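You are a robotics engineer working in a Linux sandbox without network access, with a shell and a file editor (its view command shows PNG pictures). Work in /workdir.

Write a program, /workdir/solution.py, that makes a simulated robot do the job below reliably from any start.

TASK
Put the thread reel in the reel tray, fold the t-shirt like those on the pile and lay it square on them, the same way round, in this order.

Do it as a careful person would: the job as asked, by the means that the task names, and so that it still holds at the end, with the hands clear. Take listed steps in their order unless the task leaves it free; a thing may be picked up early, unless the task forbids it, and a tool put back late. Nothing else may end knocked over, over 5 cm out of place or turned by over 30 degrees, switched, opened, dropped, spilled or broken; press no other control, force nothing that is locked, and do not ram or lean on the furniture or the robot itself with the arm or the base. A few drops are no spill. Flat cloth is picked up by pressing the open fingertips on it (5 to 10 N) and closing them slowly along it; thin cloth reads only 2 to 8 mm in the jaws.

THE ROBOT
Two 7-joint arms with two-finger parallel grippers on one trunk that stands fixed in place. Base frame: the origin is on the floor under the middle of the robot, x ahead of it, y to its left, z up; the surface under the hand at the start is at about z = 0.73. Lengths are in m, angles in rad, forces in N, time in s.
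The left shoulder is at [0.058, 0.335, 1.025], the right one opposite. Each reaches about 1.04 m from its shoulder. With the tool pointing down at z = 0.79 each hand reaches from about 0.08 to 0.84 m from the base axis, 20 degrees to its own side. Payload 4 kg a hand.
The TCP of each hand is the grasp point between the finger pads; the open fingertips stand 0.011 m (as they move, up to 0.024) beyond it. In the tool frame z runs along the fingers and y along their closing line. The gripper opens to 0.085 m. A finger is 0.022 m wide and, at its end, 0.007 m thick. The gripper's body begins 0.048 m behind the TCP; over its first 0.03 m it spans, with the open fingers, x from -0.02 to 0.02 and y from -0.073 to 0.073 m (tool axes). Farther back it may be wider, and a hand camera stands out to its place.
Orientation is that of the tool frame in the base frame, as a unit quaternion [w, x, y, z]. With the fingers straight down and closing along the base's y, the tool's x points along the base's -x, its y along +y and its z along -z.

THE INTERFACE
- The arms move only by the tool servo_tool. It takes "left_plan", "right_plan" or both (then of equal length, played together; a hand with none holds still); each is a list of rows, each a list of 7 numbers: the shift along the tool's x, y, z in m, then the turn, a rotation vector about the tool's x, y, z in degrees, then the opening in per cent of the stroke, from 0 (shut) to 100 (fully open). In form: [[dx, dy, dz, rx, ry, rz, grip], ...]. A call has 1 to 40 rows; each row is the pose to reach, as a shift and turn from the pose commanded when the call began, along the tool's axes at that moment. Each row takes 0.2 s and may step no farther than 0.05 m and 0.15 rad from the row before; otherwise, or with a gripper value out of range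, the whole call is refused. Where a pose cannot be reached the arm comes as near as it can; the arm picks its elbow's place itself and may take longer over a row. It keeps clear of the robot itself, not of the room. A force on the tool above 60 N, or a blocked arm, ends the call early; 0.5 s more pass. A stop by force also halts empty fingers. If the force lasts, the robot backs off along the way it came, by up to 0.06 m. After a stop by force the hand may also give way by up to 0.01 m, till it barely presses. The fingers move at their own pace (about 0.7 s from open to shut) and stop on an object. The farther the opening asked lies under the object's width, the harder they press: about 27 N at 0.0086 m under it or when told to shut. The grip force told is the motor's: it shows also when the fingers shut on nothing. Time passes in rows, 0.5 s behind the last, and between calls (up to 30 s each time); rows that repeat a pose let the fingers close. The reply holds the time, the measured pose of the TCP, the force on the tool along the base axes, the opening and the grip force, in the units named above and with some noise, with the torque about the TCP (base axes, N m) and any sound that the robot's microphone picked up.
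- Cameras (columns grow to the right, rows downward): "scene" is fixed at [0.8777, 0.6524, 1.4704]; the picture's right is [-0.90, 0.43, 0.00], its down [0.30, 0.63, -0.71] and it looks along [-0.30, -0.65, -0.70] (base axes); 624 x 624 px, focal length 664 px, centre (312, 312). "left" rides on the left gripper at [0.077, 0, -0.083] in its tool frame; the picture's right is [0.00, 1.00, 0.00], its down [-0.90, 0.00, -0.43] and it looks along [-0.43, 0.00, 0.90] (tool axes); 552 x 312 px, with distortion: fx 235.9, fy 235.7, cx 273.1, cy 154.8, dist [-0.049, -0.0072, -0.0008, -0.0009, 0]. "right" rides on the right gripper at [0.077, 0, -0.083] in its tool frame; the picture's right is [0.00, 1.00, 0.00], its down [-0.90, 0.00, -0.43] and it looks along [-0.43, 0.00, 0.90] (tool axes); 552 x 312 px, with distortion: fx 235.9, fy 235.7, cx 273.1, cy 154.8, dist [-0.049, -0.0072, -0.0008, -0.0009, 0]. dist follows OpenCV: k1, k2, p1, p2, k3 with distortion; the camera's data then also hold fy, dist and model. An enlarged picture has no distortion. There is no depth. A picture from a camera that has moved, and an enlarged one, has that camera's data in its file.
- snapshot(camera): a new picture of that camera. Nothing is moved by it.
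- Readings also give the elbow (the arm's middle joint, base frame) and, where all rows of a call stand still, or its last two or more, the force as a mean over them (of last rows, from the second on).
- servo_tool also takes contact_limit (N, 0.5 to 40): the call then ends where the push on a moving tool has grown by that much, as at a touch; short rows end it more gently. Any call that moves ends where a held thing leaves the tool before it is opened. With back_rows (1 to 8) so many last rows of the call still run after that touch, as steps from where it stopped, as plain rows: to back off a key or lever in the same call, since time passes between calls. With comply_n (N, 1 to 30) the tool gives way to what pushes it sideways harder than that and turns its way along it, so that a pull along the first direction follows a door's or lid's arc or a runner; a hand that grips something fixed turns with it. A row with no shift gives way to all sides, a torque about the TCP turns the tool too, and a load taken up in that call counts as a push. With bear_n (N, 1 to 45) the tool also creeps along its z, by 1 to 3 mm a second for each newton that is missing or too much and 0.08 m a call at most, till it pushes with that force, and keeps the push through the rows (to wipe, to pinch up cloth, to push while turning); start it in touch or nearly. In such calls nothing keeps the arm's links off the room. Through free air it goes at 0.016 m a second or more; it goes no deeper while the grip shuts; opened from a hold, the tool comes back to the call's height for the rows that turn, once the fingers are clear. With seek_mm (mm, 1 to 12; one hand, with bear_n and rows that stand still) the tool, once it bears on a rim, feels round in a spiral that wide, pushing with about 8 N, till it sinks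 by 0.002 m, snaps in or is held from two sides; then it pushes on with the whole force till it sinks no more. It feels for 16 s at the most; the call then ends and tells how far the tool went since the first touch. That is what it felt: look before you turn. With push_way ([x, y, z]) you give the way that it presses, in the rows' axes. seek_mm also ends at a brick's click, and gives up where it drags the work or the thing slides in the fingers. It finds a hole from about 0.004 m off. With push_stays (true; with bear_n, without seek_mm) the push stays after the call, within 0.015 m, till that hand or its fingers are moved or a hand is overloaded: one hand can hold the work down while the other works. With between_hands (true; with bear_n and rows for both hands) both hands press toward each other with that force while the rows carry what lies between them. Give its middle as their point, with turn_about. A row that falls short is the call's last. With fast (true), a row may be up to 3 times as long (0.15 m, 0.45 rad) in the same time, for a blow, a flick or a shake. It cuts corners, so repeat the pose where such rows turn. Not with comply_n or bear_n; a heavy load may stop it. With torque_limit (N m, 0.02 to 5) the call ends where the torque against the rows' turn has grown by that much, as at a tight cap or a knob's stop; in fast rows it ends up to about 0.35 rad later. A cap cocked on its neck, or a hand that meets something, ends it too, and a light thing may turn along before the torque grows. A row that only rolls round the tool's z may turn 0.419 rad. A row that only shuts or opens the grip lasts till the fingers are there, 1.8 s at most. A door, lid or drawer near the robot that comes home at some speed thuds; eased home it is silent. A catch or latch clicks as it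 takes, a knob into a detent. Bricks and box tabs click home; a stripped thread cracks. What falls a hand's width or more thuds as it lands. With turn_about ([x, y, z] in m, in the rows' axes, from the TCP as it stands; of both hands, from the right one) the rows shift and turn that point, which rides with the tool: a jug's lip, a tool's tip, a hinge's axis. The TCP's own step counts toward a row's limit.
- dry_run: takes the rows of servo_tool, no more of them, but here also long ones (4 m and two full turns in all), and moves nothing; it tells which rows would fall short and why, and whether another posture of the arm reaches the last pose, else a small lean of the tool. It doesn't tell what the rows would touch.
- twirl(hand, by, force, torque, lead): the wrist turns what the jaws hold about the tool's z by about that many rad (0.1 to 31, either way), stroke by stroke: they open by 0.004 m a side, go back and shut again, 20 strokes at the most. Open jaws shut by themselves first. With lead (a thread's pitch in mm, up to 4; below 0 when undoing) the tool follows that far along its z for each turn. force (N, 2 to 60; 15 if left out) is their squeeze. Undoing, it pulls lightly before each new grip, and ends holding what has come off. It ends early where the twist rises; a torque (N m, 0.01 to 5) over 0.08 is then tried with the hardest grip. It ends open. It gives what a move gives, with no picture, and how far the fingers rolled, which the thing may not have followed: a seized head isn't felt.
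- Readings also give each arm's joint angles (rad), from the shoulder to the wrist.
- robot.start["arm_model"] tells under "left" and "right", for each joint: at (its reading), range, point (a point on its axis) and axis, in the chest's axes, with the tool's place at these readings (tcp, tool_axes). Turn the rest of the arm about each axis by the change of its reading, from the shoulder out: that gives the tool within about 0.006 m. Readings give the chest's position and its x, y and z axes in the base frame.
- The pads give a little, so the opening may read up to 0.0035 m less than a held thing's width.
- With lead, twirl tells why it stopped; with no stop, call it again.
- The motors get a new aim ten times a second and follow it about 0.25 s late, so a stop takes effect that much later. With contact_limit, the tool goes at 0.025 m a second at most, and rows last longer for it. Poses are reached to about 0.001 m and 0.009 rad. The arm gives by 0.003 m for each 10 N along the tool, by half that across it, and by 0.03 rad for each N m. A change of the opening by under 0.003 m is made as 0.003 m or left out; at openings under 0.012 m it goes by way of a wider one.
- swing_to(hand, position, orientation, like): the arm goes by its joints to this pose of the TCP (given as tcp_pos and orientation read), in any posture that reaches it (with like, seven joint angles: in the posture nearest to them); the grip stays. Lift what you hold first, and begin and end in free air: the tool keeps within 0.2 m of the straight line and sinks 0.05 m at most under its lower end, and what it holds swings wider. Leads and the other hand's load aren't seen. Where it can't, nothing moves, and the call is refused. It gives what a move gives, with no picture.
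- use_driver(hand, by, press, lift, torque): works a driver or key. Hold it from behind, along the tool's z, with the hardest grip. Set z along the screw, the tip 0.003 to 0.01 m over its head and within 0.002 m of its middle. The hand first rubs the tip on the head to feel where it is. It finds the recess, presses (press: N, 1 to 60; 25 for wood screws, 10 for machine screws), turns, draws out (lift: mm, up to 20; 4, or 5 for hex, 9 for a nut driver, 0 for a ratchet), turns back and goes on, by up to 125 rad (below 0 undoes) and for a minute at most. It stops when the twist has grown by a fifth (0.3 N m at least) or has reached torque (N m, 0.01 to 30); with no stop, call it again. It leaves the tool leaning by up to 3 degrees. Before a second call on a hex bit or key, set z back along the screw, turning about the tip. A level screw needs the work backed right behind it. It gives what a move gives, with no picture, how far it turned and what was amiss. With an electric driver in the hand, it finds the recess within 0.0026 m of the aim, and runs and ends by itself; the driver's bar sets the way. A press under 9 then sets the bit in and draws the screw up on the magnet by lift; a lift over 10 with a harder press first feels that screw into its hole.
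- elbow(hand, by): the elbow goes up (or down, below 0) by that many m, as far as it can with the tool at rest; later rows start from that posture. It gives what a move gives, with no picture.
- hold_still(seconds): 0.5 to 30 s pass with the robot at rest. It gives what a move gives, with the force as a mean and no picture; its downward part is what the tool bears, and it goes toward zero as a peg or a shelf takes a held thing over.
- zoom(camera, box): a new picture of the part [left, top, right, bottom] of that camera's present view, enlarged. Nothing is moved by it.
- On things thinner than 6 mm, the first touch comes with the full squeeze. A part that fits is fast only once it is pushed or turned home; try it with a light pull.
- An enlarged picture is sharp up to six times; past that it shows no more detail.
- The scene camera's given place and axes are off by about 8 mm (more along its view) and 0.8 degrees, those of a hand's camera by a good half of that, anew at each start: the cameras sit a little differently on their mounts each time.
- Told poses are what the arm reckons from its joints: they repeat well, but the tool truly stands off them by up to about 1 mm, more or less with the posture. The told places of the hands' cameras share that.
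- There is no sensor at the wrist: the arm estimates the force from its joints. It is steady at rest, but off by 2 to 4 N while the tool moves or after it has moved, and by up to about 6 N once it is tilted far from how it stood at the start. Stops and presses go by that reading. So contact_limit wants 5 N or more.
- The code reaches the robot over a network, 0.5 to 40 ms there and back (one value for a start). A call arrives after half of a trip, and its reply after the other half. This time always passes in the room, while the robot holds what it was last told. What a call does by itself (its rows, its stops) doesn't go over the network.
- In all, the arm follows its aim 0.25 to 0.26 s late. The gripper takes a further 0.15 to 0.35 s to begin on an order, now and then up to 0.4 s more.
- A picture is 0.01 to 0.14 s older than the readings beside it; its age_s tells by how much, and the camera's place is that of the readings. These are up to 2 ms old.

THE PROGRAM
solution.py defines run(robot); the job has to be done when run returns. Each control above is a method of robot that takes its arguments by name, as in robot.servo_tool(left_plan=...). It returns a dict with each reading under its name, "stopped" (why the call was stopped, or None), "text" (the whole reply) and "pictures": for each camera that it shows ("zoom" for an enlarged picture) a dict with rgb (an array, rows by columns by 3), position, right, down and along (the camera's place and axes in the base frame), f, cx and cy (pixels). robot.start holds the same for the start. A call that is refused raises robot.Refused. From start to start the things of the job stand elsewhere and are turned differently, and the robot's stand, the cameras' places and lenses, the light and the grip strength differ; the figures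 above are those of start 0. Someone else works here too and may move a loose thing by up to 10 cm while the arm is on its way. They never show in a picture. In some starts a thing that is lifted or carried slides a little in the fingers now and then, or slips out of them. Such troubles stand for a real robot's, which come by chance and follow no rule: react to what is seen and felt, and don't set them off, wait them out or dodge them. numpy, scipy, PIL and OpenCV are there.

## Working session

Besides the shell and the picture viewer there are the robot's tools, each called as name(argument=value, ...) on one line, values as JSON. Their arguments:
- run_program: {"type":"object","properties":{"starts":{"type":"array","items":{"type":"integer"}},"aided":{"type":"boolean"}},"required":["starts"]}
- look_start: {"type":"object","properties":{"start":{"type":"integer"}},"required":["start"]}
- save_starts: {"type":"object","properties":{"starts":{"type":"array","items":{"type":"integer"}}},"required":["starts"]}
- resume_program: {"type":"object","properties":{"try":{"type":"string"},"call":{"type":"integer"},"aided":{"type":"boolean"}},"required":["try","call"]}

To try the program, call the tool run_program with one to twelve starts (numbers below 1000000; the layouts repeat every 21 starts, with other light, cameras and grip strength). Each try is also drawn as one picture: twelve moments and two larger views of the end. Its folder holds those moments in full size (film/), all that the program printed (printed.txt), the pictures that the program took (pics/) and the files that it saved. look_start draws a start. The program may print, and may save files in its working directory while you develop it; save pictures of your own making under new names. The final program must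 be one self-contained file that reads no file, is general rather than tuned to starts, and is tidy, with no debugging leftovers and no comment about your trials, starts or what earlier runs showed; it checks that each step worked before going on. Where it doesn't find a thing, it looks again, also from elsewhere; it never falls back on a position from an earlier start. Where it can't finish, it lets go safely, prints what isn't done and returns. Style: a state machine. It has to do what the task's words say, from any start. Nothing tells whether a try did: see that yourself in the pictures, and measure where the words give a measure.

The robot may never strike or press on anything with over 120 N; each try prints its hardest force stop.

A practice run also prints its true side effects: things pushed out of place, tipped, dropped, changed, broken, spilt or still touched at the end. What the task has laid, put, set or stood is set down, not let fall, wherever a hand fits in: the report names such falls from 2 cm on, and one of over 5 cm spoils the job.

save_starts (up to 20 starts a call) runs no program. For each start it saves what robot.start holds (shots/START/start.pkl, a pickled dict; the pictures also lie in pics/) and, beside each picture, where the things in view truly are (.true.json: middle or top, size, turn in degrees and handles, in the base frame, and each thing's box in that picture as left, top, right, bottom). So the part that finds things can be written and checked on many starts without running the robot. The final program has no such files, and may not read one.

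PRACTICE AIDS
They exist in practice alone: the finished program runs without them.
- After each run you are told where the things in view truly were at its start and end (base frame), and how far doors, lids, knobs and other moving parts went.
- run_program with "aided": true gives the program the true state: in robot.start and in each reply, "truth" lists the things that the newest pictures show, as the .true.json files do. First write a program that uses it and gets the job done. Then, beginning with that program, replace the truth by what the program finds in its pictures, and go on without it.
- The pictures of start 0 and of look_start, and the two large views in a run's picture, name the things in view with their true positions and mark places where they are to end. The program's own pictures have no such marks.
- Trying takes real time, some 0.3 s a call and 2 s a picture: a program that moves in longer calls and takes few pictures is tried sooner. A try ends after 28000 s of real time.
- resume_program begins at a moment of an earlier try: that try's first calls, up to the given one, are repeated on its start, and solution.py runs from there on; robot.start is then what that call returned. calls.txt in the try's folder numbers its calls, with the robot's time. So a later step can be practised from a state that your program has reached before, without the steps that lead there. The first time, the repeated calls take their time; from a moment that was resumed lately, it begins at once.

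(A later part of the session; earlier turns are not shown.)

```bash
cd /workdir/dev && ls && cat mk.sh dev.sh && wc -l p1_motion.py p2_vision.py p3_job.py && cat p1_motion.py
```

```text
col.py
dev.sh
e1.py
e2.py
e3.py
e4.py
e5.py
ends.py
hem.py
last.py
lib.py
log.py
mk.sh
off.py
p1_motion.py
p2_vision.py
p3_job.py
p3_old_foldgrip.py
p3_v2.py
sheet.py
summ.sh
t1.py
t2.py
t3.py
t4.py
truth.py
vis.py
x1.py
x2.py
x3.py
x4.py
#!/bin/bash
cd /workdir/dev; cat "$@" > /workdir/solution.py; python3 -m py_compile /workdir/solution.py; date
#!/bin/bash
# dev.sh "zoomstates" [statefile] [extra.py]
cd /workdir/dev; cat p1_motion.py p2_vision.py p3_job.py $3 log.py > /workdir/solution.py
echo "ZOOM=set('$1'.split(','))" >> /workdir/solution.py
[ -n "$2" ] && echo "RESUME='$(base64 -w0 $2)'" >> /workdir/solution.py
python3 -m py_compile /workdir/solution.py; date
  287 p1_motion.py
  272 p2_vision.py
  497 p3_job.py
 1056 total
"""Put the thread reel in its tray, fold the t-shirt and lay it square on the pile.

The shirt lies face down. Both hands fold its sides in and its hem up to the collar. One hand
slides the packet half round; then both take it by its shoulders and turn it over onto the pile.
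Lengths are in m and angles in degrees, in the base frame.
"""
from collections import Counter
from contextlib import suppress
from dataclasses import dataclass, replace
from enum import Enum, auto

import cv2
import numpy as np
from scipy.optimize import least_squares
from scipy.spatial.transform import Rotation

HANDS = ("left", "right")
SIDE = {"left": 1, "right": -1}
OTHER = {"left": "right", "right": "left"}
SHOULDER = {hand: np.array([0.058, 0.335 * SIDE[hand], 1.025]) for hand in HANDS}
FINGERS_DOWN = np.diag([-1.0, 1.0, -1.0])
UP = np.array([0.0, 0.0, 1.0])
TABLE = 0.73
CLEAR = TABLE + 0.11              # fingertips this high pass over everything
STROKE = 0.085
TCP_TO_TIP = 0.024
WRIST_TO_TIP = 0.334
WRIST_RANGE = (0.27, 0.705)       # distances from the shoulder that keep the elbow off its stops
UPPER_ARM = 0.42
EVERYDAY_POSTURE = [0.0, 0.3, 0.0, 1.95, 0.0, 0.9, 0.0]
CAMERA_FROM_TIP = np.array([0.077, 0.0, -0.083 - TCP_TO_TIP])
CAMERA_TILT = 25.4
MOUNT_SPREAD = np.array([0.003, 0.003, 0.007, 0.4, 0.4, 0.4])    # how far a camera may sit off
HALF_SHIRT = np.array([(0.0, 0.1335), (0.206, 0.1335), (0.19, 0.1725), (0.266, 0.218),
                       (0.332, 0.088), (0.353, 0.046), (0.341, 0.02)])      # from the hem's middle
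HALF_STRIP = (0.07, 0.08)         # at the hem and at the shoulders
CLOTH_HEIGHT = 0.004
PACKET_HEIGHT = 0.016
PILE_HEIGHT = 0.034               # where the pile is widest
STACK_HEIGHT = 0.052              # the same with the shirt on it
TRAY_RIM = 0.021
REEL_RADIUS, REEL_HEIGHT = 0.016, 0.042
MAP_STEP = 0.002                  # MAP holds x and y of the cells in which things are looked for
MAP = np.dstack(np.meshgrid(np.arange(0.2, 0.95, MAP_STEP), np.arange(-0.55, 0.6, MAP_STEP), indexing="ij"))


class Mishap(Exception):
    """A step did not go as planned."""


# ---------------------------------------------------------------- geometry

def direction(angle):
    """The level unit vector at this angle from the base's x."""
    return np.array([np.cos(np.radians(angle)), np.sin(np.radians(angle)), 0.0])


def bearing(vector):
    return np.degrees(np.arctan2(vector[1], vector[0]))


def wrapped(angle):
    return (angle + 180.0) % 360.0 - 180.0


def point(xy, z):
    return np.array([xy[0], xy[1], z])


@dataclass(frozen=True)
class Frame:
    """Axes on the table: u runs along the heading, v to the left of it."""
    x: float
    y: float
    heading: float

    def at(self, u, v, height=0.0):
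        origin = np.array([self.x, self.y, TABLE + height])
        return origin + u * direction(self.heading) + v * direction(self.heading + 90)

    def local(self, points):
        axes = np.array([direction(self.heading)[:2], direction(self.heading + 90)[:2]])
        return (np.asarray(points)[..., :2] - [self.x, self.y]) @ axes.T

    def moved(self, u, v=0.0):
        return Frame(*self.at(u, v)[:2], self.heading)


@dataclass(frozen=True, eq=False)
class Pose:
    """A hand: the point between its shut fingertips, and its opening.

    The fingers point down, are turned by yaw and then lean by the level vector `lean`.
    """
    tip: np.ndarray
    yaw: float
    lean: np.ndarray
    opening: float

    def rotation(self):
        leaning = Rotation.from_rotvec(np.cross(self.lean, UP), degrees=True)
        return (leaning * Rotation.from_euler("z", self.yaw, degrees=True)).as_matrix() @ FINGERS_DOWN

    def wrist(self):
        return self.tip - self.rotation()[:, 2] * WRIST_TO_TIP

    def shifted(self, shift):
        return replace(self, tip=self.tip + shift)

    def blended(self, other, share):
        return Pose(self.tip + (other.tip - self.tip) * share,
                    self.yaw + (other.yaw - self.yaw) * share,
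                    self.lean + (other.lean - self.lean) * share,
                    self.opening + (other.opening - self.opening) * share)

    def within_reach(self, hand):
        """The same pose, leaning as much more or less as the arm's length asks for."""
        outward = direction(bearing(self.tip - SHOULDER[hand]))
        pose = self
        for _ in range(120):
            span = np.linalg.norm(pose.wrist() - SHOULDER[hand])
            excess = span - np.clip(span, *WRIST_RANGE)
            if abs(excess) < 3e-4 or np.linalg.norm(pose.lean) > 60:
                break
            pose = replace(pose, lean=pose.lean + outward * np.clip(excess * 150, -5, 5))
        return pose


def looking_down(hand, xy, height):
    """The pose in which the hand's camera sees a place from above, clear of the fingers.

    Near the robot the hand turns aside: an upper arm that passes the vertical may flip over.
    """
    for heading in (0, 30 * SIDE[hand], 60 * SIDE[hand]):
        camera = point(xy, TABLE + height) - 0.15 * height * direction(heading)
        pose = Pose(camera, heading + 180 * SIDE[hand], direction(heading) * CAMERA_TILT, STROKE)
        pose = pose.shifted(-pose.rotation() @ CAMERA_FROM_TIP)
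        if np.linalg.norm(pose.wrist() - SHOULDER[hand] - UPPER_ARM * UP) > 0.36:
            break
    return pose


def parked(hand):
    return Pose(np.array([0.42, 0.39 * SIDE[hand], TABLE + 0.22]), 180 * SIDE[hand], 0 * UP, STROKE)


# ---------------------------------------------------------------- motion

class Arms:
    """Turns poses in the base frame into the rows of servo_tool, and checks that they were reached."""

    def __init__(self, robot):
        self.robot = robot
        self.reading = robot.start
        self.aim = {}                       # the pose last commanded, as (position, rotation)
        self.pose = {}
        self.unsure = set()                 # hands whose aim was last read while they were loaded
        for hand in HANDS:                  # the last joint tells on which turn the wrist stands
            yaw = SIDE[hand] * (150 - np.degrees(self.reading[hand + "_joint angles"][6]))
            self._adopt_reading(hand, Pose(UP, yaw, UP, self.opening(hand)))

    def opening(self, hand):
        return self.reading[hand + "_opening"]

    def push(self, hand):
        return self.reading[hand + "_contact_force"][2]

    def measured(self, hand):
        w, x, y, z = self.reading[hand + "_orientation"]
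        return np.array(self.reading[hand + "_tcp_pos"]), Rotation.from_quat([x, y, z, w]).as_matrix()

    def _adopt_reading(self, hand, like):
        position, rotation = self.aim[hand] = self.measured(hand)
        fingers = rotation[:, 2]
        lean = direction(bearing(fingers)) * np.degrees(np.arccos(np.clip(-fingers[2], -1, 1)))
        upright = Rotation.from_rotvec(-np.cross(lean, UP), degrees=True).as_matrix() @ rotation
        yaw = like.yaw + wrapped(bearing(-upright[:, 0]) - like.yaw)
        self.pose[hand] = Pose(position + fingers * TCP_TO_TIP, yaw, lean, like.opening)

    def move(self, ways, step=0.04, turn=7.0, rest=0, **options):
        """Takes each hand through its list of poses, in rows of at most `step` and `turn`."""
        rows = {hand: [] for hand in ways}
        now = {hand: self.pose[hand] for hand in ways}
        for index in range(max(map(len, ways.values()))):
            goal = {hand: way[min(index, len(way) - 1)] for hand, way in ways.items()}
            count = max(self._rows_needed(hand, now[hand], goal[hand], step, turn) for hand in ways)
            for hand in ways:
                rows[hand] += [now[hand].blended(goal[hand], (i + 1) / count) for i in range(count)]
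            now = goal
        self.play({hand: poses + poses[-1:] * rest for hand, poses in rows.items()}, **options)

    @staticmethod
    def _rows_needed(hand, start, goal, step, turn):
        samples = [start.blended(goal, share).within_reach(hand) for share in np.linspace(0, 1, 5)]
        rate = max(np.hypot(b.yaw - a.yaw, np.linalg.norm(b.lean - a.lean))
                   for a, b in zip(samples, samples[1:])) * 4
        return max(1, int(np.ceil(max(np.linalg.norm(goal.tip - start.tip) / step, rate / turn))))

    def play(self, rows, **options):
        """Plays one row for each pose. A touch ends it early only where contact_limit is given."""
        for first in range(0, max(map(len, rows.values())), 40):
            part = {hand: poses[first:first + 40] for hand, poses in rows.items()}
            plans = {hand + "_plan": self._plan(hand, poses) for hand, poses in part.items()}
            try:
                self.reading = self.robot.servo_tool(**plans, **options)
            except self.robot.Refused as refusal:
                for hand in part:
                    self._adopt_reading(hand, self.pose[hand])
                raise Mishap(f"a move was refused: {refusal}") from None
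            stopped = self.reading["stopped"]
            loaded = bool(stopped) or "bear_n" in options
            misses = [self._settle(hand, poses[-1], loaded) for hand, poses in part.items()]
            if stopped and "contact_limit" in options:
                return
            if stopped:
                raise Mishap(f"a move was stopped: {stopped}")
            if not loaded and max(misses) > 0.012:
                raise Mishap("a hand did not get to its place")

    def _plan(self, hand, poses):
        origin, axes = self.aim[hand]
        plan = []
        for pose in poses:
            rotation = pose.within_reach(hand).rotation()
            position = pose.tip - rotation[:, 2] * TCP_TO_TIP
            turn = Rotation.from_matrix(axes.T @ rotation).as_rotvec(degrees=True)
            grip = np.clip(pose.opening / STROKE * 100, 0, 100)
            plan.append([float(value) for value in (*axes.T @ (position - origin), *turn, grip)])
            self.aim[hand] = position, rotation
        return plan

    def _settle(self, hand, goal, loaded):
        """Books where the hand has ended and returns how far that is from its aim."""
        miss = np.linalg.norm(self.measured(hand)[0] - self.aim[hand][0])
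        self.pose[hand] = goal
        if loaded or miss > 0.004 or hand in self.unsure:
            self._adopt_reading(hand, goal)
            self.unsure.discard(hand)
        if loaded:
            self.unsure.add(hand)
        return miss

    def wait(self):
        """Lets the arms and the fingers come to rest."""
        self.reading = self.robot.hold_still(seconds=1.0)

    def set_opening(self, hands, opening, rest=1):
        self.move({hand: [replace(self.pose[hand], opening=opening)] for hand in hands}, rest=rest)

    def set_down(self, hand, lowest):
        """Lowers the hand till it feels a touch. One high above `lowest` counts when it is felt again."""
        for _ in range(3):
            before = self.pose[hand].tip[2]
            self.move({hand: [lowest]}, step=0.005, contact_limit=6)
            after = self.pose[hand].tip[2]
            if before - after < 0.004 or after - lowest.tip[2] < 0.016:
                return

    def rise(self, hands, height):
        """Straight up till the fingertips are at least this high."""
        low = {hand: [self.pose[hand].shifted(UP * (height - self.pose[hand].tip[2]))]
               for hand in hands if self.pose[hand].tip[2] < height - 0.005}
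        if low:
            self.move(low)

    def park(self, hand):
        if np.linalg.norm(self.pose[hand].tip - parked(hand).tip) > 0.01:
            self.rise(HANDS, CLEAR)
            self.move({hand: [parked(hand)]})

    def wound_up(self, hand):
        """Whether the upper arm or the forearm has rolled so far that it would be in the other arm's way."""
        joints = self.reading[hand + "_joint angles"]
        return max(abs(joints[2]), abs(joints[4])) > 1.45

    def unwind(self, hand):
        """Parks the arm by its joints, in its everyday posture."""
        self.rise([hand], CLEAR + 0.04)
        pose = parked(hand)
        x, y, z, w = Rotation.from_matrix(pose.rotation()).as_quat()
        try:
            self.reading = self.robot.swing_to(hand=hand, position=(pose.tip + TCP_TO_TIP * UP).tolist(),
                                               orientation=[float(q) for q in (w, x, y, z)], like=EVERYDAY_POSTURE)
        except self.robot.Refused:
            self.park(hand)
        else:
            self._adopt_reading(hand, replace(pose, opening=self.opening(hand)))
```

```bash
cd /workdir/dev && cat p2_vision.py
```

```text
# ---------------------------------------------------------------- pictures

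class View:
    """A picture: its colours, told relative to the table's, and where its pixels lie in the room."""

    def __init__(self, picture, hand=None, tool=None, mount=np.zeros(6)):
        self.picture, self.hand, self.mount = picture, hand, mount
        self.lens = np.array([[picture["f"], 0, picture["cx"] - 0.5],
                              [0, picture.get("fy", picture["f"]), picture["cy"] - 0.5], [0, 0, 1]])
        self.distortion = np.array(picture["dist"], float)
        rgb = cv2.GaussianBlur(np.asarray(picture["rgb"], np.float32), (0, 0), 0.6) + 4
        self.clear = self._clear_of_fingers(tool, rgb.shape[:2])
        redness, yellowness = np.log(rgb[..., 0] / rgb[..., 1]), np.log(rgb[..., 1] / rgb[..., 2])
        bright = self.clear & (rgb[..., 1] > 0.55 * np.percentile(rgb[..., 1][self.clear], 95))
        table = bright & (yellowness < np.percentile(yellowness[bright], 15) + 0.2)
        self.redness = redness - np.median(redness[table])
        self.yellowness = yellowness - np.median(yellowness[table])
        self.light = rgb[..., 1] / np.median(rgb[..., 1][table])

    def _clear_of_fingers(self, tool, shape):
        clear = np.ones(shape, np.uint8)
        if tool is not None:
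            position, rotation, opening = tool
            gap, end = opening / 2 - 0.007, 0.031 - 0.16 * opening
            for side in (1, -1):
                finger = [(x, side * y, z) for x in (-0.017, 0.017) for y, z in
                          ((gap, end), (gap + 0.021, end), (gap, -0.035), (gap + 0.045, -0.035))]
                corners = self.pixels(position + np.array(finger) @ rotation.T)
                cv2.fillConvexPoly(clear, cv2.convexHull(corners.astype(np.int32)), 0)
            if opening < 0.06:
                held = np.array(np.meshgrid((-0.04, 0.02), (-0.024, 0.024), (-0.03, 0.024))).reshape(3, -1).T
                corners = self.pixels(position + held @ rotation.T)
                cv2.fillConvexPoly(clear, cv2.convexHull(corners.astype(np.int32)), 0)
            clear[int(0.9 * shape[0]):] = 0
        return clear > 0

    def camera(self):
        """The camera's place and axes, put right by what is known of its mount."""
        axes = np.array([self.picture[name] for name in ("right", "down", "along")], float).T
        position = np.array(self.picture["position"]) + axes @ self.mount[:3]
        return position, axes @ Rotation.from_rotvec(self.mount[3:], degrees=True).as_matrix()

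    def pixels(self, points):
        position, axes = self.camera()
        local = (points - position) @ axes
        flat = np.clip(local[..., :2] / np.maximum(local[..., 2:], 1e-3), -1.6, 1.6)
        squared = (flat ** 2).sum(-1, keepdims=True)
        flat = flat * (1 + self.distortion[0] * squared + self.distortion[1] * squared ** 2)
        return flat * self.lens.diagonal()[:2] + self.lens[:2, 2]

    def places(self, pixels, height):
        """Where the rays through these pixels are this high above the table, as x and y."""
        position, axes = self.camera()
        flat = cv2.undistortPoints(pixels.reshape(-1, 1, 2).astype(float), self.lens, self.distortion)[:, 0]
        rays = np.column_stack([flat, np.ones(len(flat))]) @ axes.T
        return position[:2] + rays[:, :2] * (TABLE + height - position[2]) / np.minimum(rays[:, 2:], -0.05)

    def from_above(self, layer, height):
        """A layer of the picture laid on MAP at this height, with nan where it is not seen."""
        pixels = self.pixels(np.dstack([MAP, np.full(MAP.shape[:2], TABLE + height)])).astype(np.float32)
        layer = np.where(self.clear, layer, np.nan).astype(np.float32)
        return cv2.remap(layer, pixels[..., 0], pixels[..., 1], cv2.INTER_LINEAR, borderValue=np.nan)

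    def cloth(self):
        return np.minimum.reduce([self.yellowness - 0.28, self.yellowness - self.redness - 0.2,
                                  self.redness + 0.12, self.light - 0.12])

    def shows_bare(self, place):
        """Whether the picture shows that no cloth lies at a place. It does not where the place is hidden."""
        cell = ((place[:2] - MAP[0, 0]) / MAP_STEP).round().astype(int)
        return on_map(place[:2]) and self.from_above(self.cloth(), CLOTH_HEIGHT)[tuple(cell)] < 0

    def green(self):
        return np.minimum(-0.2 - self.redness, self.yellowness + 0.1)

    def thread(self):
        return np.minimum(self.redness - 0.75, 0.3 - self.yellowness)

    def wood(self):
        """From 0 to 1: how much a pixel looks like the reel's bare ends."""
        warm = np.clip((self.redness + self.yellowness - 0.08) / 0.15, 0, 1)
        return warm * (self.cloth() < 0) * (self.redness < 0.32) * (self.light > 0.45)

    def blobs(self, layer, height):
        """The patches where a layer is above zero, the largest first."""
        zoom = 3
        mask = cv2.resize(np.where(self.clear, layer, -1).astype(np.float32), None, fx=zoom, fy=zoom) > 0
        mask = cv2.morphologyEx(mask.astype(np.uint8), cv2.MORPH_OPEN, np.ones((5, 5), np.uint8))
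        inner = cv2.erode(self.clear.astype(np.uint8), np.ones((5, 5), np.uint8), borderValue=0)
        found = []
        for contour in cv2.findContours(mask, cv2.RETR_EXTERNAL, cv2.CHAIN_APPROX_NONE)[0]:
            if len(contour) > 12 * zoom:
                contour = contour[::zoom, 0]
                seen = inner[contour[:, 1] // zoom, contour[:, 0] // zoom] > 0
                found.append(Blob(self, (contour + 0.5) / zoom - 0.5, seen, height))
        return sorted((blob for blob in found if on_map(blob.centre)), key=lambda blob: -blob.area)


class Blob:
    """The outline of a patch in a picture. `seen` marks its true edges, as against where the view ends."""

    def __init__(self, view, pixels, seen, height):
        self.view, self.pixels, self.seen, self.height = view, pixels, seen, height
        self.outline = view.places(pixels, height)
        moments = cv2.moments((self.outline * 1000).astype(np.float32))
        self.area = moments["m00"] / 1e6
        self.centre = np.array([moments["m10"], moments["m01"]]) / max(moments["m00"], 1e-9) / 1000
        self.whole = seen.mean() > 0.97

    def edge(self):
        return self.view.places(self.pixels[self.seen], self.height)


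def on_map(xy):
    return bool(np.all(xy > MAP[0, 0]) and np.all(xy < MAP[-1, -1]))


def distances(points, polygon):
    """How far each point lies from the nearest side of a polygon."""
    starts, sides = polygon, np.roll(polygon, -1, axis=0) - polygon
    offsets = points[:, None] - starts
    shares = np.clip((offsets * sides).sum(-1) / np.maximum((sides ** 2).sum(-1), 1e-12), 0, 1)
    return np.linalg.norm(offsets - shares[..., None] * sides, axis=-1).min(axis=1)


# ---------------------------------------------------------------- finding things

def half_width(u):
    """Of the strip that the side folds leave. It tapers, so that the hem's flaps are wide and stay shut."""
    return np.interp(u, [0.0, HALF_SHIRT[4, 0]], HALF_STRIP)


def shirt_shape(folded=()):
    """The shirt's outline in its own frame, with these sides (1 left, -1 right) folded in."""
    u, v = HALF_SHIRT.T
    left, right = (np.column_stack([u, side * (np.minimum(v, half_width(u)) if side in folded else v)])
                   for side in (1, -1))
    return np.vstack([left, right[::-1]])


def match_shape(views, shape):
    """The frame in which a shape best covers the cloth seen, to a few mm and degrees."""
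    cloth = sum(np.nan_to_num(view.from_above(np.sign(view.cloth()), CLOTH_HEIGHT)) for view in views)
    cloth = np.clip(cloth, -1, 1)[::2, ::2]
    cell, reach, best = 2 * MAP_STEP, 110, (-np.inf, None)
    for heading in range(-35, 36, 5):
        corners = np.array([Frame(0, 0, heading).at(u, v)[1::-1] for u, v in shape]) / cell + reach
        inside = cv2.fillPoly(np.zeros((2 * reach + 1,) * 2, np.float32), [corners.round().astype(np.int32)], 1)
        pattern = 2 * inside - cv2.dilate(inside, np.ones((11, 11), np.uint8))
        score = cv2.filter2D(cloth, -1, pattern, borderType=cv2.BORDER_CONSTANT)
        row, column = np.unravel_index(score.argmax(), score.shape)
        best = max(best, (score.max(), Frame(*MAP[2 * row, 2 * column], heading)), key=lambda pair: pair[0])
    return best[1]


def fit_shape(views, shape, calibrate=False):
    """Fits a shape to the cloth's edges. Gives its frame, the cloth's blobs and the share of them on it.

    With calibrate, the mounts of the hands' cameras are fitted too, and left in the views.
    """
    rough = match_shape(views, shape)
    contour = (shape * 1000).astype(np.float32)
    blobs = [blob for view in views for blob in view.blobs(view.cloth(), CLOTH_HEIGHT)
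             if blob.area > 0.003 and blob.seen.any()
             and cv2.pointPolygonTest(contour, tuple(rough.local(blob.centre) * 1000), True) > -10]
    if not blobs:
        raise Mishap("the shirt is not in view")

    def frame_of(values):
        return Frame(rough.x + values[0] / 1000, rough.y + values[1] / 1000, rough.heading + values[2])

    def misfit(values):
        if calibrate:
            for view in views:
                view.mount = values[3:].reshape(2, 6)[HANDS.index(view.hand)] * MOUNT_SPREAD
        edges = np.vstack([blob.edge()[::2] for blob in blobs])
        return np.concatenate([distances(frame_of(values).local(edges), shape) * 1000, values[3:]])

    values = np.zeros(15 if calibrate else 3)
    for tolerance in (10.0, 2.0):
        values = least_squares(misfit, values, loss="cauchy", f_scale=tolerance, max_nfev=30).x
    return frame_of(values), blobs, np.mean(misfit(values) < 7)


@dataclass(frozen=True)
class Box:
    """A rectangle about the origin of a frame."""
    frame: Frame
    length: float
    width: float

    def corners(self):
        return np.array([(-1, -1), (1, -1), (1, 1), (-1, 1)]) * [self.length / 2, self.width / 2]

    @property
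    def centre(self):
        return np.array([self.frame.x, self.frame.y])


def fit_box(blob, heading=0.0):
    """The rectangle that best fits a blob's edge, turned by less than 45 degrees from `heading`."""
    edge = blob.edge()
    centre, _, angle = cv2.minAreaRect((edge * 1000).astype(np.float32))
    angle = heading + (angle - heading + 45) % 90 - 45
    size = np.ptp(Frame(0, 0, angle).local(edge), axis=0) * 1000

    def box_of(values):
        return Box(Frame(*values[:2] / 1000, values[2]), *values[3:] / 1000)

    def misfit(values):
        box = box_of(values)
        return distances(box.frame.local(edge), box.corners()) * 1000

    return box_of(least_squares(misfit, [*centre, angle, *size], loss="soft_l1", f_scale=2.0).x)


def squared_to_fold(box, blob):
    """The box, turned to match the side that its frame points away from."""
    u, v = box.frame.local(blob.edge()).T
    fold = (np.abs(u + box.length / 2) < 0.012) & (np.abs(v) < 0.4 * box.width)
    slope = np.polyfit(v[fold], u[fold], 1)[0] if fold.sum() > 20 else 0.0
    return replace(box, frame=replace(box.frame, heading=box.frame.heading - np.degrees(slope)))


def print_share(blob):
    """How much of a patch of cloth is taken up by the red print."""
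    inside = cv2.fillPoly(np.zeros(blob.view.clear.shape, np.uint8), [blob.pixels.round().astype(np.int32)], 1)
    redness = blob.view.redness[inside > 0]
    return np.mean(redness > np.median(redness) + 0.15)


def find_pile(view, height=PILE_HEIGHT):
    """The blob of folded shirts: the cloth that has a print on it."""
    return next((blob for blob in view.blobs(view.cloth(), height)
                 if 0.012 < blob.area < 0.06 and print_share(blob) > 0.02), None)


def find_packet(view, near):
    blobs = [blob for blob in view.blobs(view.cloth(), PACKET_HEIGHT)
             if blob.area > 0.01 and np.linalg.norm(blob.centre - near) < 0.16]
    return min(blobs, key=lambda blob: np.linalg.norm(blob.centre - near), default=None)


def find_tray(view):
    return next((blob for blob in view.blobs(view.green(), TRAY_RIM) if 0.003 < blob.area < 0.025), None)


def find_upright_reel(view, floor=0.0):
    """The middle of the reel's top: a disc of bare wood with none around it."""
    wood = view.from_above(view.wood(), floor + REEL_HEIGHT)
    radius = np.hypot(*np.mgrid[-12:13, -12:13]) * MAP_STEP
    disc, ring = radius <= REEL_RADIUS, (radius > REEL_RADIUS) & (radius < 1.45 * REEL_RADIUS)
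    score = cv2.filter2D(np.nan_to_num(wood), -1, disc / disc.sum() - ring / ring.sum())
    hidden = cv2.filter2D(np.isnan(wood).astype(np.float32), -1, ring / ring.sum())
    score -= hidden
    near_best = score > score.max() - 0.05
    peak = MAP[np.unravel_index(score.argmax(), score.shape)]
    near_best &= np.linalg.norm(MAP - peak, axis=-1) < REEL_RADIUS
    return MAP[near_best].mean(axis=0) if score.max() > 0.55 else None


def find_lying_reel(view):
    """The middle of a small patch of red thread in light surroundings."""
    for blob in view.blobs(view.thread(), REEL_RADIUS):
        turns = np.linspace(0, 360, 24, endpoint=False)
        ring = view.pixels(np.array([point(blob.centre, TABLE) + 0.04 * direction(turn) for turn in turns]))
        columns, rows = np.clip(ring.round().astype(int), 0, np.array(view.clear.shape[::-1]) - 1).T
        if 2.5e-4 < blob.area < 2e-3 and np.mean(view.light[rows, columns] > 0.3) > 0.75:
            return blob.centre
    return None
```

```bash
cd /workdir/dev && cat p3_job.py
```

```text
# ---------------------------------------------------------------- the job

REEL_REACH = 0.9
REEL_GRIP = 0.018                 # the opening asked for round the reel
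CARRY = 0.06
HELD_CLOTH = 0.0006               # the least that the jaws read on cloth
HELD_PACKET = 0.005               # and on a corner of the packet with all its layers
SLEEVE_PIN, HEM_PIN = (0.257, 0.194), (0.016, 0.1165)
LAY_TRIM = 3.5                    # the packet settles turned this much to the right of the hands' way
WHOLE_PRINT = 0.088               # the least share of a folded shirt's top that its print takes up
MOST_VISITS = 7


class State(Enum):
    SURVEY = auto()
    FIND_REEL = auto()
    GRASP_REEL = auto()
    PLACE_REEL = auto()
    CHECK_REEL = auto()
    CHECK_SIDES = auto()
    FOLD_SIDE = auto()
    FOLD_HEM = auto()
    CHECK_PACKET = auto()
    TURN_PACKET = auto()
    LIFT_PACKET = auto()
    LAY_PACKET = auto()
    SMOOTH_TOP = auto()
    CHECK_PILE = auto()
    GIVE_UP = auto()
    DONE = auto()


AFTER_MISHAP = {                  # any other state is simply tried again
    State.GRASP_REEL: State.FIND_REEL,
    State.PLACE_REEL: State.FIND_REEL,
    State.CHECK_REEL: State.FIND_REEL,
    State.FOLD_SIDE: State.CHECK_SIDES,
    State.FOLD_HEM: State.CHECK_SIDES,
    State.TURN_PACKET: State.CHECK_PACKET,
    State.LIFT_PACKET: State.CHECK_PACKET,
    State.LAY_PACKET: State.CHECK_PACKET,
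    State.SMOOTH_TOP: State.CHECK_PILE,
}
STEPS = ("put the reel in its tray", "fold the shirt", "lay the shirt square on the pile")


@dataclass(frozen=True, eq=False)
class Pinch:
    """A grip on cloth: one fingertip holds it down at `pin` while the other comes in along `inward`."""
    pin: np.ndarray
    inward: np.ndarray
    yaw: float
    lean: np.ndarray
    opening: float

    def pose(self, opening, height):
        """The hand at this opening, with its lower fingertip this high above the pin."""
        pose = Pose(self.pin, self.yaw, self.lean, opening)
        across, closing, fingers = pose.rotation().T
        shift = -closing * np.sign(closing @ self.inward) * opening / 2
        shift[2] = height + abs(closing[2]) * (opening / 2 + 0.007) + abs(across[2]) * 0.011
        return pose.shifted(shift + fingers * 1.7 * opening ** 2)       # open fingers are shorter


@dataclass(frozen=True)
class Abreast:
    """Two shut hands that hold an edge side by side, `v` from its middle, their wrists leaning apart."""
    v: float
    yaw: float
    apart: float

    def pose(self, hand, frame, u, height, pitch):
        side = SIDE[hand]
        lean = pitch * direction(frame.heading) - self.apart * side * direction(frame.heading + 90)
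        return Pose(frame.at(u, self.v * side, height), frame.heading + self.yaw * side, lean, 0.0)

    def ways(self, frame, stations):
        """For both hands, the poses at stations given as u, height and pitch."""
        return {hand: [self.pose(hand, frame, *station) for station in stations] for hand in HANDS}


def reach(hand, xy):
    return np.linalg.norm(np.asarray(xy)[:2] - SHOULDER[hand][:2])


def reel_pose(hand, xy, height, lean, opening):
    """The hand leaning away from its shoulder, with its grasp point this high above a place."""
    outward = bearing(point(xy, 0) - SHOULDER[hand])
    pose = Pose(point(xy, TABLE + height), outward + 180 * SIDE[hand], direction(outward) * lean, opening)
    return pose.shifted(pose.rotation()[:, 2] * TCP_TO_TIP)


class Job:
    def __init__(self, robot):
        self.robot = robot
        self.arms = Arms(robot)
        self.visits = Counter()
        self.steps_done = 0
        self.mount = {hand: np.zeros(6) for hand in HANDS}
        self.shirt = self.pile = self.packet = None
        self.reel = self.tray = None
        self.upright = True
        self.carrier = self.relay = self.lean = None
        self.side = self.pins = None
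        self.folded = ()
        self.tucks = 0
        self.corners = None

    # ------------------------------------------------------------ looking

    def view(self, hand, reply=None):
        picture = (reply or self.robot.snapshot(camera=hand))["pictures"][hand]
        return View(picture, hand, (*self.arms.measured(hand), self.arms.opening(hand)), self.mount[hand])

    def look(self, xy, height):
        """A picture from above a place."""
        hand = "left" if xy[1] > 0.2 else "right"
        self.arms.park(OTHER[hand])
        self.arms.rise([hand], CLEAR)
        for each in filter(self.arms.wound_up, HANDS):
            self.arms.unwind(each)
        self.arms.move({hand: [looking_down(hand, xy, height)]}, rest=1)
        return self.view(hand)

    def note_reel(self, view):
        """Books the reel's place if the view shows it."""
        for upright, finder in ((True, find_upright_reel), (False, find_lying_reel)):
            place = finder(view)
            if place is not None:
                self.reel, self.upright = place, upright
                return True
        return False

    def measure(self, finder, xy, name):
        """The whole blob of a thing near a place, seen from straight above it."""
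        for height in (0.33, 0.42, 0.33, 0.42):
            blob = finder(self.look(xy, height))
            if blob and blob.whole and np.linalg.norm(blob.centre - xy) < 0.03:
                return blob
            xy = blob.centre if blob else xy + [0.05, 0]
        raise Mishap(f"the {name} was not found")

    # ------------------------------------------------------------ survey

    def survey(self):
        """Finds everything, and learns from the shirt's outline how the hands' cameras sit."""
        again = self.visits[State.SURVEY] - 1
        views = [self.view(hand, None if again else self.robot.start) for hand in HANDS]
        self.arms.rise(HANDS, CLEAR)
        x = 0.643 + 0.03 * again * (-1) ** again
        self.arms.move({hand: [looking_down(hand, (x, 0.21 * SIDE[hand]), 0.42)] for hand in HANDS}, rest=1)
        views += [self.view(hand) for hand in HANDS]
        shirt, _, share = fit_shape(views, shirt_shape(), calibrate=True)
        if share < 0.85:
            raise Mishap("no flat shirt was made out")
        self.shirt = shirt
        self.mount = {view.hand: view.mount for view in views}
        for view in views:
            self.note_reel(view)
            tray, pile = find_tray(view), find_pile(view)
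            if tray and (tray.whole or self.tray is None):
                self.tray = tray.centre
            if pile and (pile.whole or self.pile is None):
                self.pile = fit_box(pile)
        if self.tray is None or self.pile is None:
            raise Mishap("the tray or the pile was not found")
        return State.FIND_REEL if self.reel is None else State.GRASP_REEL

    # ------------------------------------------------------------ the reel

    def find_reel(self):
        places = [] if self.reel is None else [self.reel]
        places += [np.array([x, y]) for y in (0.3, 0.0, -0.28) for x in (0.47, 0.72)]
        for place in places:
            if self.note_reel(self.look(place, 0.36)):
                return State.CHECK_REEL if np.linalg.norm(self.reel - self.tray) < 0.06 else State.GRASP_REEL
        raise Mishap("the reel was not found")

    def grasp_height(self):
        return 0.034 if self.upright else 0.03

    def plan_trip(self):
        """Picks the hand and its lean. Where no hand reaches both ends, the reel changes hands on the table."""
        self.carrier = min(HANDS, key=lambda hand: max(reach(hand, self.reel), reach(hand, self.tray)))
        self.relay = None
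        if max(reach(self.carrier, self.reel), reach(self.carrier, self.tray)) > REEL_REACH:
            self.carrier = min(HANDS, key=lambda hand: reach(hand, self.reel))
            self.relay = self.shirt.at(0.11, 0.2 * SIDE[self.carrier])[:2]
        ends = [self.reel, self.tray if self.relay is None else self.relay]
        self.lean = 38.0
        for end in sorted(ends, key=lambda end: reach(self.carrier, end)):
            pose = reel_pose(self.carrier, end, self.grasp_height(), self.lean, STROKE)
            self.lean = np.linalg.norm(pose.within_reach(self.carrier).lean)

    def over_reel(self, xy, lift, opening):
        return reel_pose(self.carrier, xy, self.grasp_height() + lift, self.lean, opening)

    def holds_reel(self):
        return 0.02 < self.arms.opening(self.carrier) < 0.056

    def grasp_reel(self):
        arms = self.arms
        for _ in range(4):
            self.plan_trip()
            hand, aimed = self.carrier, self.reel
            arms.park(OTHER[hand])
            arms.move({hand: [self.over_reel(aimed, lift, STROKE) for lift in (0.11, 0.06)]}, rest=1)
            if not self.note_reel(self.view(hand)):
                return State.FIND_REEL
            if np.linalg.norm(self.reel - aimed) < 0.012:
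                break
        else:
            raise Mishap("the reel's place is not steady")
        arms.move({hand: [self.over_reel(self.reel, lift, 0.07) for lift in (0.04, 0.0)]}, step=0.015)
        arms.set_opening([hand], REEL_GRIP, rest=2)
        if not self.holds_reel():
            raise Mishap("the fingers missed the reel")
        arms.move({hand: [self.over_reel(self.reel, CARRY, REEL_GRIP)]}, step=0.02)
        return State.PLACE_REEL

    def sight_tray(self):
        """Carries the reel up to the tray, and measures the tray from there."""
        hand = self.carrier
        for lift in (CARRY, CARRY, 0.14, 0.14, 0.22):
            outward = direction(bearing(point(self.tray, 0) - SHOULDER[hand]))[:2]
            self.arms.move({hand: [self.over_reel(self.tray - (0.06 + lift) * outward, lift, REEL_GRIP)]},
                           step=0.03, rest=1)
            tray = find_tray(self.view(hand))
            if tray:
                self.tray = tray.centre
                if tray.whole:
                    return
        raise Mishap("the tray was not found")

    def place_reel(self):
        arms, hand = self.arms, self.carrier
        if self.relay is None:
            self.sight_tray()
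        place = self.tray if self.relay is None else self.relay
        arms.move({hand: [self.over_reel(place, lift, REEL_GRIP) for lift in (CARRY, 0.03)]}, step=0.03)
        self.reel = place
        if not self.holds_reel():
            raise Mishap("the reel slipped from the fingers")
        arms.set_down(hand, self.over_reel(place, -0.006, REEL_GRIP))
        arms.set_opening([hand], arms.opening(hand) + 0.02, rest=2)
        arms.rise([hand], CLEAR)
        return State.CHECK_REEL if self.relay is None else State.GRASP_REEL

    def check_reel(self):
        tray = self.measure(find_tray, self.tray, "tray")
        self.tray = tray.centre
        if not self.note_reel(tray.view):
            return State.FIND_REEL
        if np.abs(fit_box(tray).frame.local(self.reel)).max() > 0.04:
            return State.GRASP_REEL
        self.steps_done = 1
        return State.CHECK_SIDES

    # ------------------------------------------------------------ handling cloth

    def pinch(self, pinches, least=HELD_CLOTH):
        """Presses the open fingertips on the cloth and shuts them slowly along it."""
        arms = self.arms
        arms.move({hand: [grip.pose(grip.opening, height) for height in (0.07, 0.035, 0.008)]
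                   for hand, grip in pinches.items()})
        bearing_down = {"bear_n": 7.5}
        if len(pinches) == 1:
            (hand,) = pinches
            bearing_down["push_way"] = (arms.aim[hand][1].T @ -UP).tolist()
        arms.play({hand: [arms.pose[hand]] * 7 for hand in pinches}, **bearing_down)
        rows = {}
        for hand, grip in pinches.items():
            start = grip.pose(grip.opening, 0).tip
            openings = [*np.linspace(grip.opening, 0, 9)[1:], 0, 0]
            rows[hand] = [replace(arms.pose[hand].shifted(grip.pose(max(opening, least + 0.003), 0).tip - start),
                                  opening=opening) for opening in openings]
        arms.play(rows, **bearing_down)
        self.check_hold(pinches, least)

    def pinch_abreast(self, hold, frame, pitch, opening, height=0.0, least=HELD_CLOTH):
        """Pinches the edge at a frame's origin, after turning the hands while they are far apart."""
        self.arms.move({hand: [replace(hold.pose(hand, frame, 0, 0.16, pitch), opening=opening)
                               .shifted(0.1 * direction(90 * SIDE[hand]))] for hand in HANDS})
        poses = {hand: hold.pose(hand, frame, 0, height, pitch) for hand in HANDS}
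        self.pinch({hand: Pinch(pose.tip, direction(frame.heading), pose.yaw, pose.lean, opening)
                    for hand, pose in poses.items()}, least)

    def check_hold(self, hands, least=HELD_CLOTH):
        if min(self.arms.opening(hand) for hand in hands) < least:
            raise Mishap("a hand has no good hold on the cloth")

    def let_go(self, hands, opening, stroke):
        """Opens a little and strokes the pinched edge flat on the way out."""
        arms = self.arms
        arms.set_opening(hands, opening, rest=0)
        arms.move({hand: [arms.pose[hand].shifted(stroke), arms.pose[hand].shifted(stroke + 0.03 * UP)]
                   for hand in hands}, step=0.012)
        arms.rise(hands, CLEAR)

    # ------------------------------------------------------------ folding

    def check_sides(self):
        """Tells from the shirt's outline which side is still to fold, and where to take it."""
        again = self.visits[State.CHECK_SIDES] - 1
        view = self.look(self.shirt.at(0.162 + 0.003 * again * (-1) ** again, 0)[:2], 0.43)
        fits = {folded: fit_shape([view], shirt_shape(folded)) for folded in ((), (-1,), (-1, 1))}
        self.folded = max(fits, key=lambda folded: fits[folded][2])
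        shirt, blobs, share = fits[self.folded]
        if share < 0.6:
            raise Mishap("the shirt's outline was not made out")
        self.shirt = shirt
        u, v = shirt.local(np.vstack([blob.edge() for blob in blobs])).T
        for self.side in (-1, 1):
            far = "left" if self.side > 0 else "right"
            if self.side not in self.folded:
                self.pins = {hand: pin for hand, pin in ((far, SLEEVE_PIN), (OTHER[far], HEM_PIN))
                             if not view.shows_bare(shirt.at(pin[0], self.side * pin[1]))}
                return State.FOLD_SIDE
            overhang = self.side * v - half_width(u)
            if overhang.max() > 0.04 and self.tucks < 3:
                outermost = overhang > overhang.max() - 0.003
                pin = max(u[outermost].mean(), HEM_PIN[0]), self.side * v[outermost].mean() - 0.017
                self.pins = {far if pin[0] > 0.12 else OTHER[far]: pin}
                self.tucks += 1
                return State.FOLD_SIDE
        return State.FOLD_HEM

    def fold_side(self):
        """One hand takes the sleeve, the other the hem's corner, and they turn the side over together."""
        shirt, side, pins = self.shirt, self.side, self.pins
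        if not pins:
            raise Mishap("the side of the shirt was not made out")
        inward = direction(shirt.heading - 90 * side)
        yaw = {hand: shirt.heading + 180 * SIDE[hand] for hand in pins}
        for hand in set(HANDS) - set(pins):
            self.arms.park(hand)
        self.pinch({hand: Pinch(shirt.at(u, side * v), inward, yaw[hand], 3 * inward, 0.032)
                    for hand, (u, v) in pins.items()})

        def on_arc(hand, angle):
            u, v = pins[hand]
            line = half_width(u) + (0.007 if u > 0.12 else -0.003 if self.folded else 0.002)
            along, up = (v - line) * direction(angle)[:2]
            lean = -20 * np.clip((angle - 60) / 120, 0, 1) * inward
            return Pose(shirt.at(u, side * (line + along), max(0.004 + 0.85 * up, 0.016)), yaw[hand], lean, 0.0)

        self.arms.move({hand: [on_arc(hand, angle) for angle in (15, 45, 70, 90, 110, 135, 160, 180)]
                        for hand in pins}, step=0.02)
        self.let_go(pins, 0.016, 0.028 * inward)
        return State.CHECK_SIDES

    def fold_hem(self):
        """Both hands take the hem, draw the shirt within easy reach and lay the hem just short of the neck.

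        The hem gains on the collar later, when the packet is turned over.
        """
        hold, start, span = Abreast(0.052, 240, 9), self.shirt.moved(0.02), 0.282
        self.pinch_abreast(hold, start, 4, 0.036, height=0.006)
        draw = np.clip(start.x - 0.3, 0.02, 0.12)
        self.arms.move(hold.ways(start, [(0, 0.02, 0), (-draw, 0.02, 0)]), step=0.015)

        def on_arc(angle):
            along, up = span / 2 * direction(angle)[:2]
            return span / 2 - along - draw, max(0.85 * up, 0.024), -20 * np.clip((angle - 60) / 120, 0, 1)

        self.arms.move(hold.ways(start, [on_arc(angle) for angle in (25, 50, 70, 90, 110, 130, 150, 165, 180)]),
                       step=0.02)
        self.packet = Box(self.shirt.moved(0.26 - draw), 0.165, 0.16)
        self.let_go(HANDS, 0.018, 0.025 * direction(start.heading) + 0.004 * UP)
        return State.CHECK_PACKET

    # ------------------------------------------------------------ onto the pile

    def check_packet(self):
        """Measures the pile and the packet. The packet's frame points from its fold to its collar."""
        self.pile = fit_box(self.measure(find_pile, self.pile.centre, "pile"))
        near = self.packet.centre
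        blob = self.measure(lambda view: find_packet(view, near), near, "folded shirt")
        packet = squared_to_fold(fit_box(blob, self.packet.frame.heading), blob)
        if max(abs(packet.length - self.pile.length), abs(packet.width - self.pile.width)) > 0.05:
            raise Mishap("the folded shirt is not like those on the pile")
        self.packet, self.steps_done = packet, 2
        return State.LIFT_PACKET if abs(wrapped(packet.frame.heading - 180)) < 15 else State.TURN_PACKET

    def turn_packet(self):
        """Presses two fingertips on the packet and slides it round, till its fold lies far."""
        arms, hand = self.arms, "right"
        start = replace(self.packet.frame, heading=wrapped(self.packet.frame.heading + 90) - 90)
        goal = Frame(0.55, max(0.0, self.pile.frame.y + 0.235, self.tray[1] + 0.15), -180.0)

        def pressing(frame, height):
            return Pose(frame.at(0.03 - self.packet.length / 2, 0, height), frame.heading, 0 * UP, STROKE)

        arms.move({hand: [pressing(start, 0.11)]}, turn=8)
        arms.move({hand: [pressing(start, 0.0)]})
        arms.play({hand: [arms.pose[hand]] * 5}, bear_n=4)
        height = arms.pose[hand].tip[2] - TABLE
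        places = np.linspace([start.x, start.y], [goal.x, goal.y],
                             int(np.hypot(goal.x - start.x, goal.y - start.y) / 0.012) + 2)
        turn = 1.03 * (goal.heading - start.heading)          # the cloth lags a little
        headings = start.heading + np.linspace(0, turn, int(abs(turn) / 7.3) + 2)
        frames = [Frame(x, y, start.heading) for x, y in places] + [replace(goal, heading=h) for h in headings]
        self.packet = replace(self.packet, frame=goal)
        arms.play({hand: [pressing(frame, height) for frame in frames]}, bear_n=4)
        arms.rise([hand], CLEAR)
        return State.CHECK_PACKET

    def lift_packet(self):
        """Pinches all layers at both shoulders, so that nothing can open, and lifts the packet till it hangs."""
        end = self.packet.frame.moved(self.packet.length / 2 - 0.038)
        end = replace(end, heading=wrapped(end.heading + 180))
        hold = Abreast(self.packet.width / 2 - 0.023, 220, 17)
        self.pinch_abreast(hold, end, 14, 0.053, least=HELD_PACKET)
        self.corners = replace(hold, v=hold.v + 0.004)
        arc = [(0.1 * (1 - direction(angle)[0]), 0.008 + 0.148 * direction(angle)[1], 14 - angle / 9)
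               for angle in (10, 30, 50, 70, 90)]
        self.arms.move(self.corners.ways(end, arc + [(0.08, 0.21, -5)]), step=0.02)
        self.check_hold(HANDS)
        return State.LAY_PACKET

    def lay_packet(self):
        """Brushes the hanging fold over the pile's near edge and draws the packet on till it lies.

        The collar end is then still rolled back under the fingers. It unrolls as they rise ahead.
        """
        pile, pitch = replace(self.pile.frame, heading=self.pile.frame.heading + LAY_TRIM), 5
        near, end = -self.pile.length / 2 - 0.02, self.packet.length / 2 - 0.07
        self.arms.move(self.corners.ways(pile, [(near - 0.05, 0.21, pitch)]), step=0.02, rest=2)
        self.check_hold(HANDS)
        way = [(near - 0.05, 0.152), (near, 0.142), (near + 0.05, 0.123),
               (end - 0.03, 0.102), (end - 0.011, 0.08), (end, 0.066)]
        self.arms.move(self.corners.ways(pile, [(u, height, pitch) for u, height in way]), step=0.012)
        self.check_hold(HANDS)
        self.let_go(HANDS, 0.028, 0.054 * direction(pile.heading) + 0.034 * UP)
        return State.SMOOTH_TOP

    def smooth_top(self):
        """Sweeps two fingertips just over the pile, to turn down whatever has stayed rolled back."""
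        pile = self.pile.frame
        over, down, through, away = (Pose(pile.at(u, 0, height), pile.heading - 180, 0 * UP, STROKE)
                                     for u, height in ((-0.045, 0.14), (-0.045, 0.063), (0.08, 0.07), (0.09, 0.12)))
        self.arms.park("left")
        self.arms.move({"right": [over]})
        self.arms.move({"right": [down, through, away]}, step=0.012)
        return State.CHECK_PILE

    def check_pile(self):
        """The whole print has to show on top, with nothing standing far out from the pile as it was."""
        blob = self.measure(lambda view: find_pile(view, STACK_HEIGHT), self.pile.centre, "pile")
        if print_share(blob) < WHOLE_PRINT:
            return State.SMOOTH_TOP if self.visits[State.SMOOTH_TOP] < 3 else State.GIVE_UP
        overhang = np.abs(self.pile.frame.local(blob.edge())) - self.pile.corners().max(axis=0)
        return State.DONE if np.percentile(overhang.max(axis=1), 97) < 0.027 else State.GIVE_UP

    # ------------------------------------------------------------ the state machine

    def withdraw(self):
        """Sets down whatever a hand holds, lets go of it and parks both arms."""
        arms = self.arms
        arms.wait()
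        for hand in HANDS:
            pose = arms.pose[hand]
            if pose.opening < 0.02 and arms.opening(hand) > pose.opening + HELD_CLOTH and arms.push(hand) < 4:
                with suppress(Mishap):
                    arms.set_down(hand, pose.shifted(UP * (TABLE + 0.01 - pose.tip[2])))
        with suppress(Mishap):
            arms.move({hand: [replace(arms.pose[hand], opening=min(arms.opening(hand) + 0.02, STROKE))]
                       for hand in HANDS}, rest=1)
        for hand in HANDS:
            with suppress(Mishap):
                arms.rise([hand], CLEAR + 0.03)
        for hand in sorted(HANDS, key=lambda hand: -SIDE[hand] * arms.pose[hand].tip[1]):
            with suppress(Mishap):
                arms.unwind(hand)

    def give_up(self):
        self.withdraw()
        print("Not done:", "; ".join(STEPS[self.steps_done:]))
        return State.DONE

    def run(self, state=State.SURVEY):
        while state is not State.DONE:
            self.visits[state] += 1
            if self.visits[state] > MOST_VISITS:
                state = State.GIVE_UP
            try:
                state = getattr(self, state.name.lower())()
            except Mishap as mishap:
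                print(f"{state.name}: {mishap}")
                self.withdraw()
                state = AFTER_MISHAP.get(state, state)


def run(robot):
    Job(robot).run()
```

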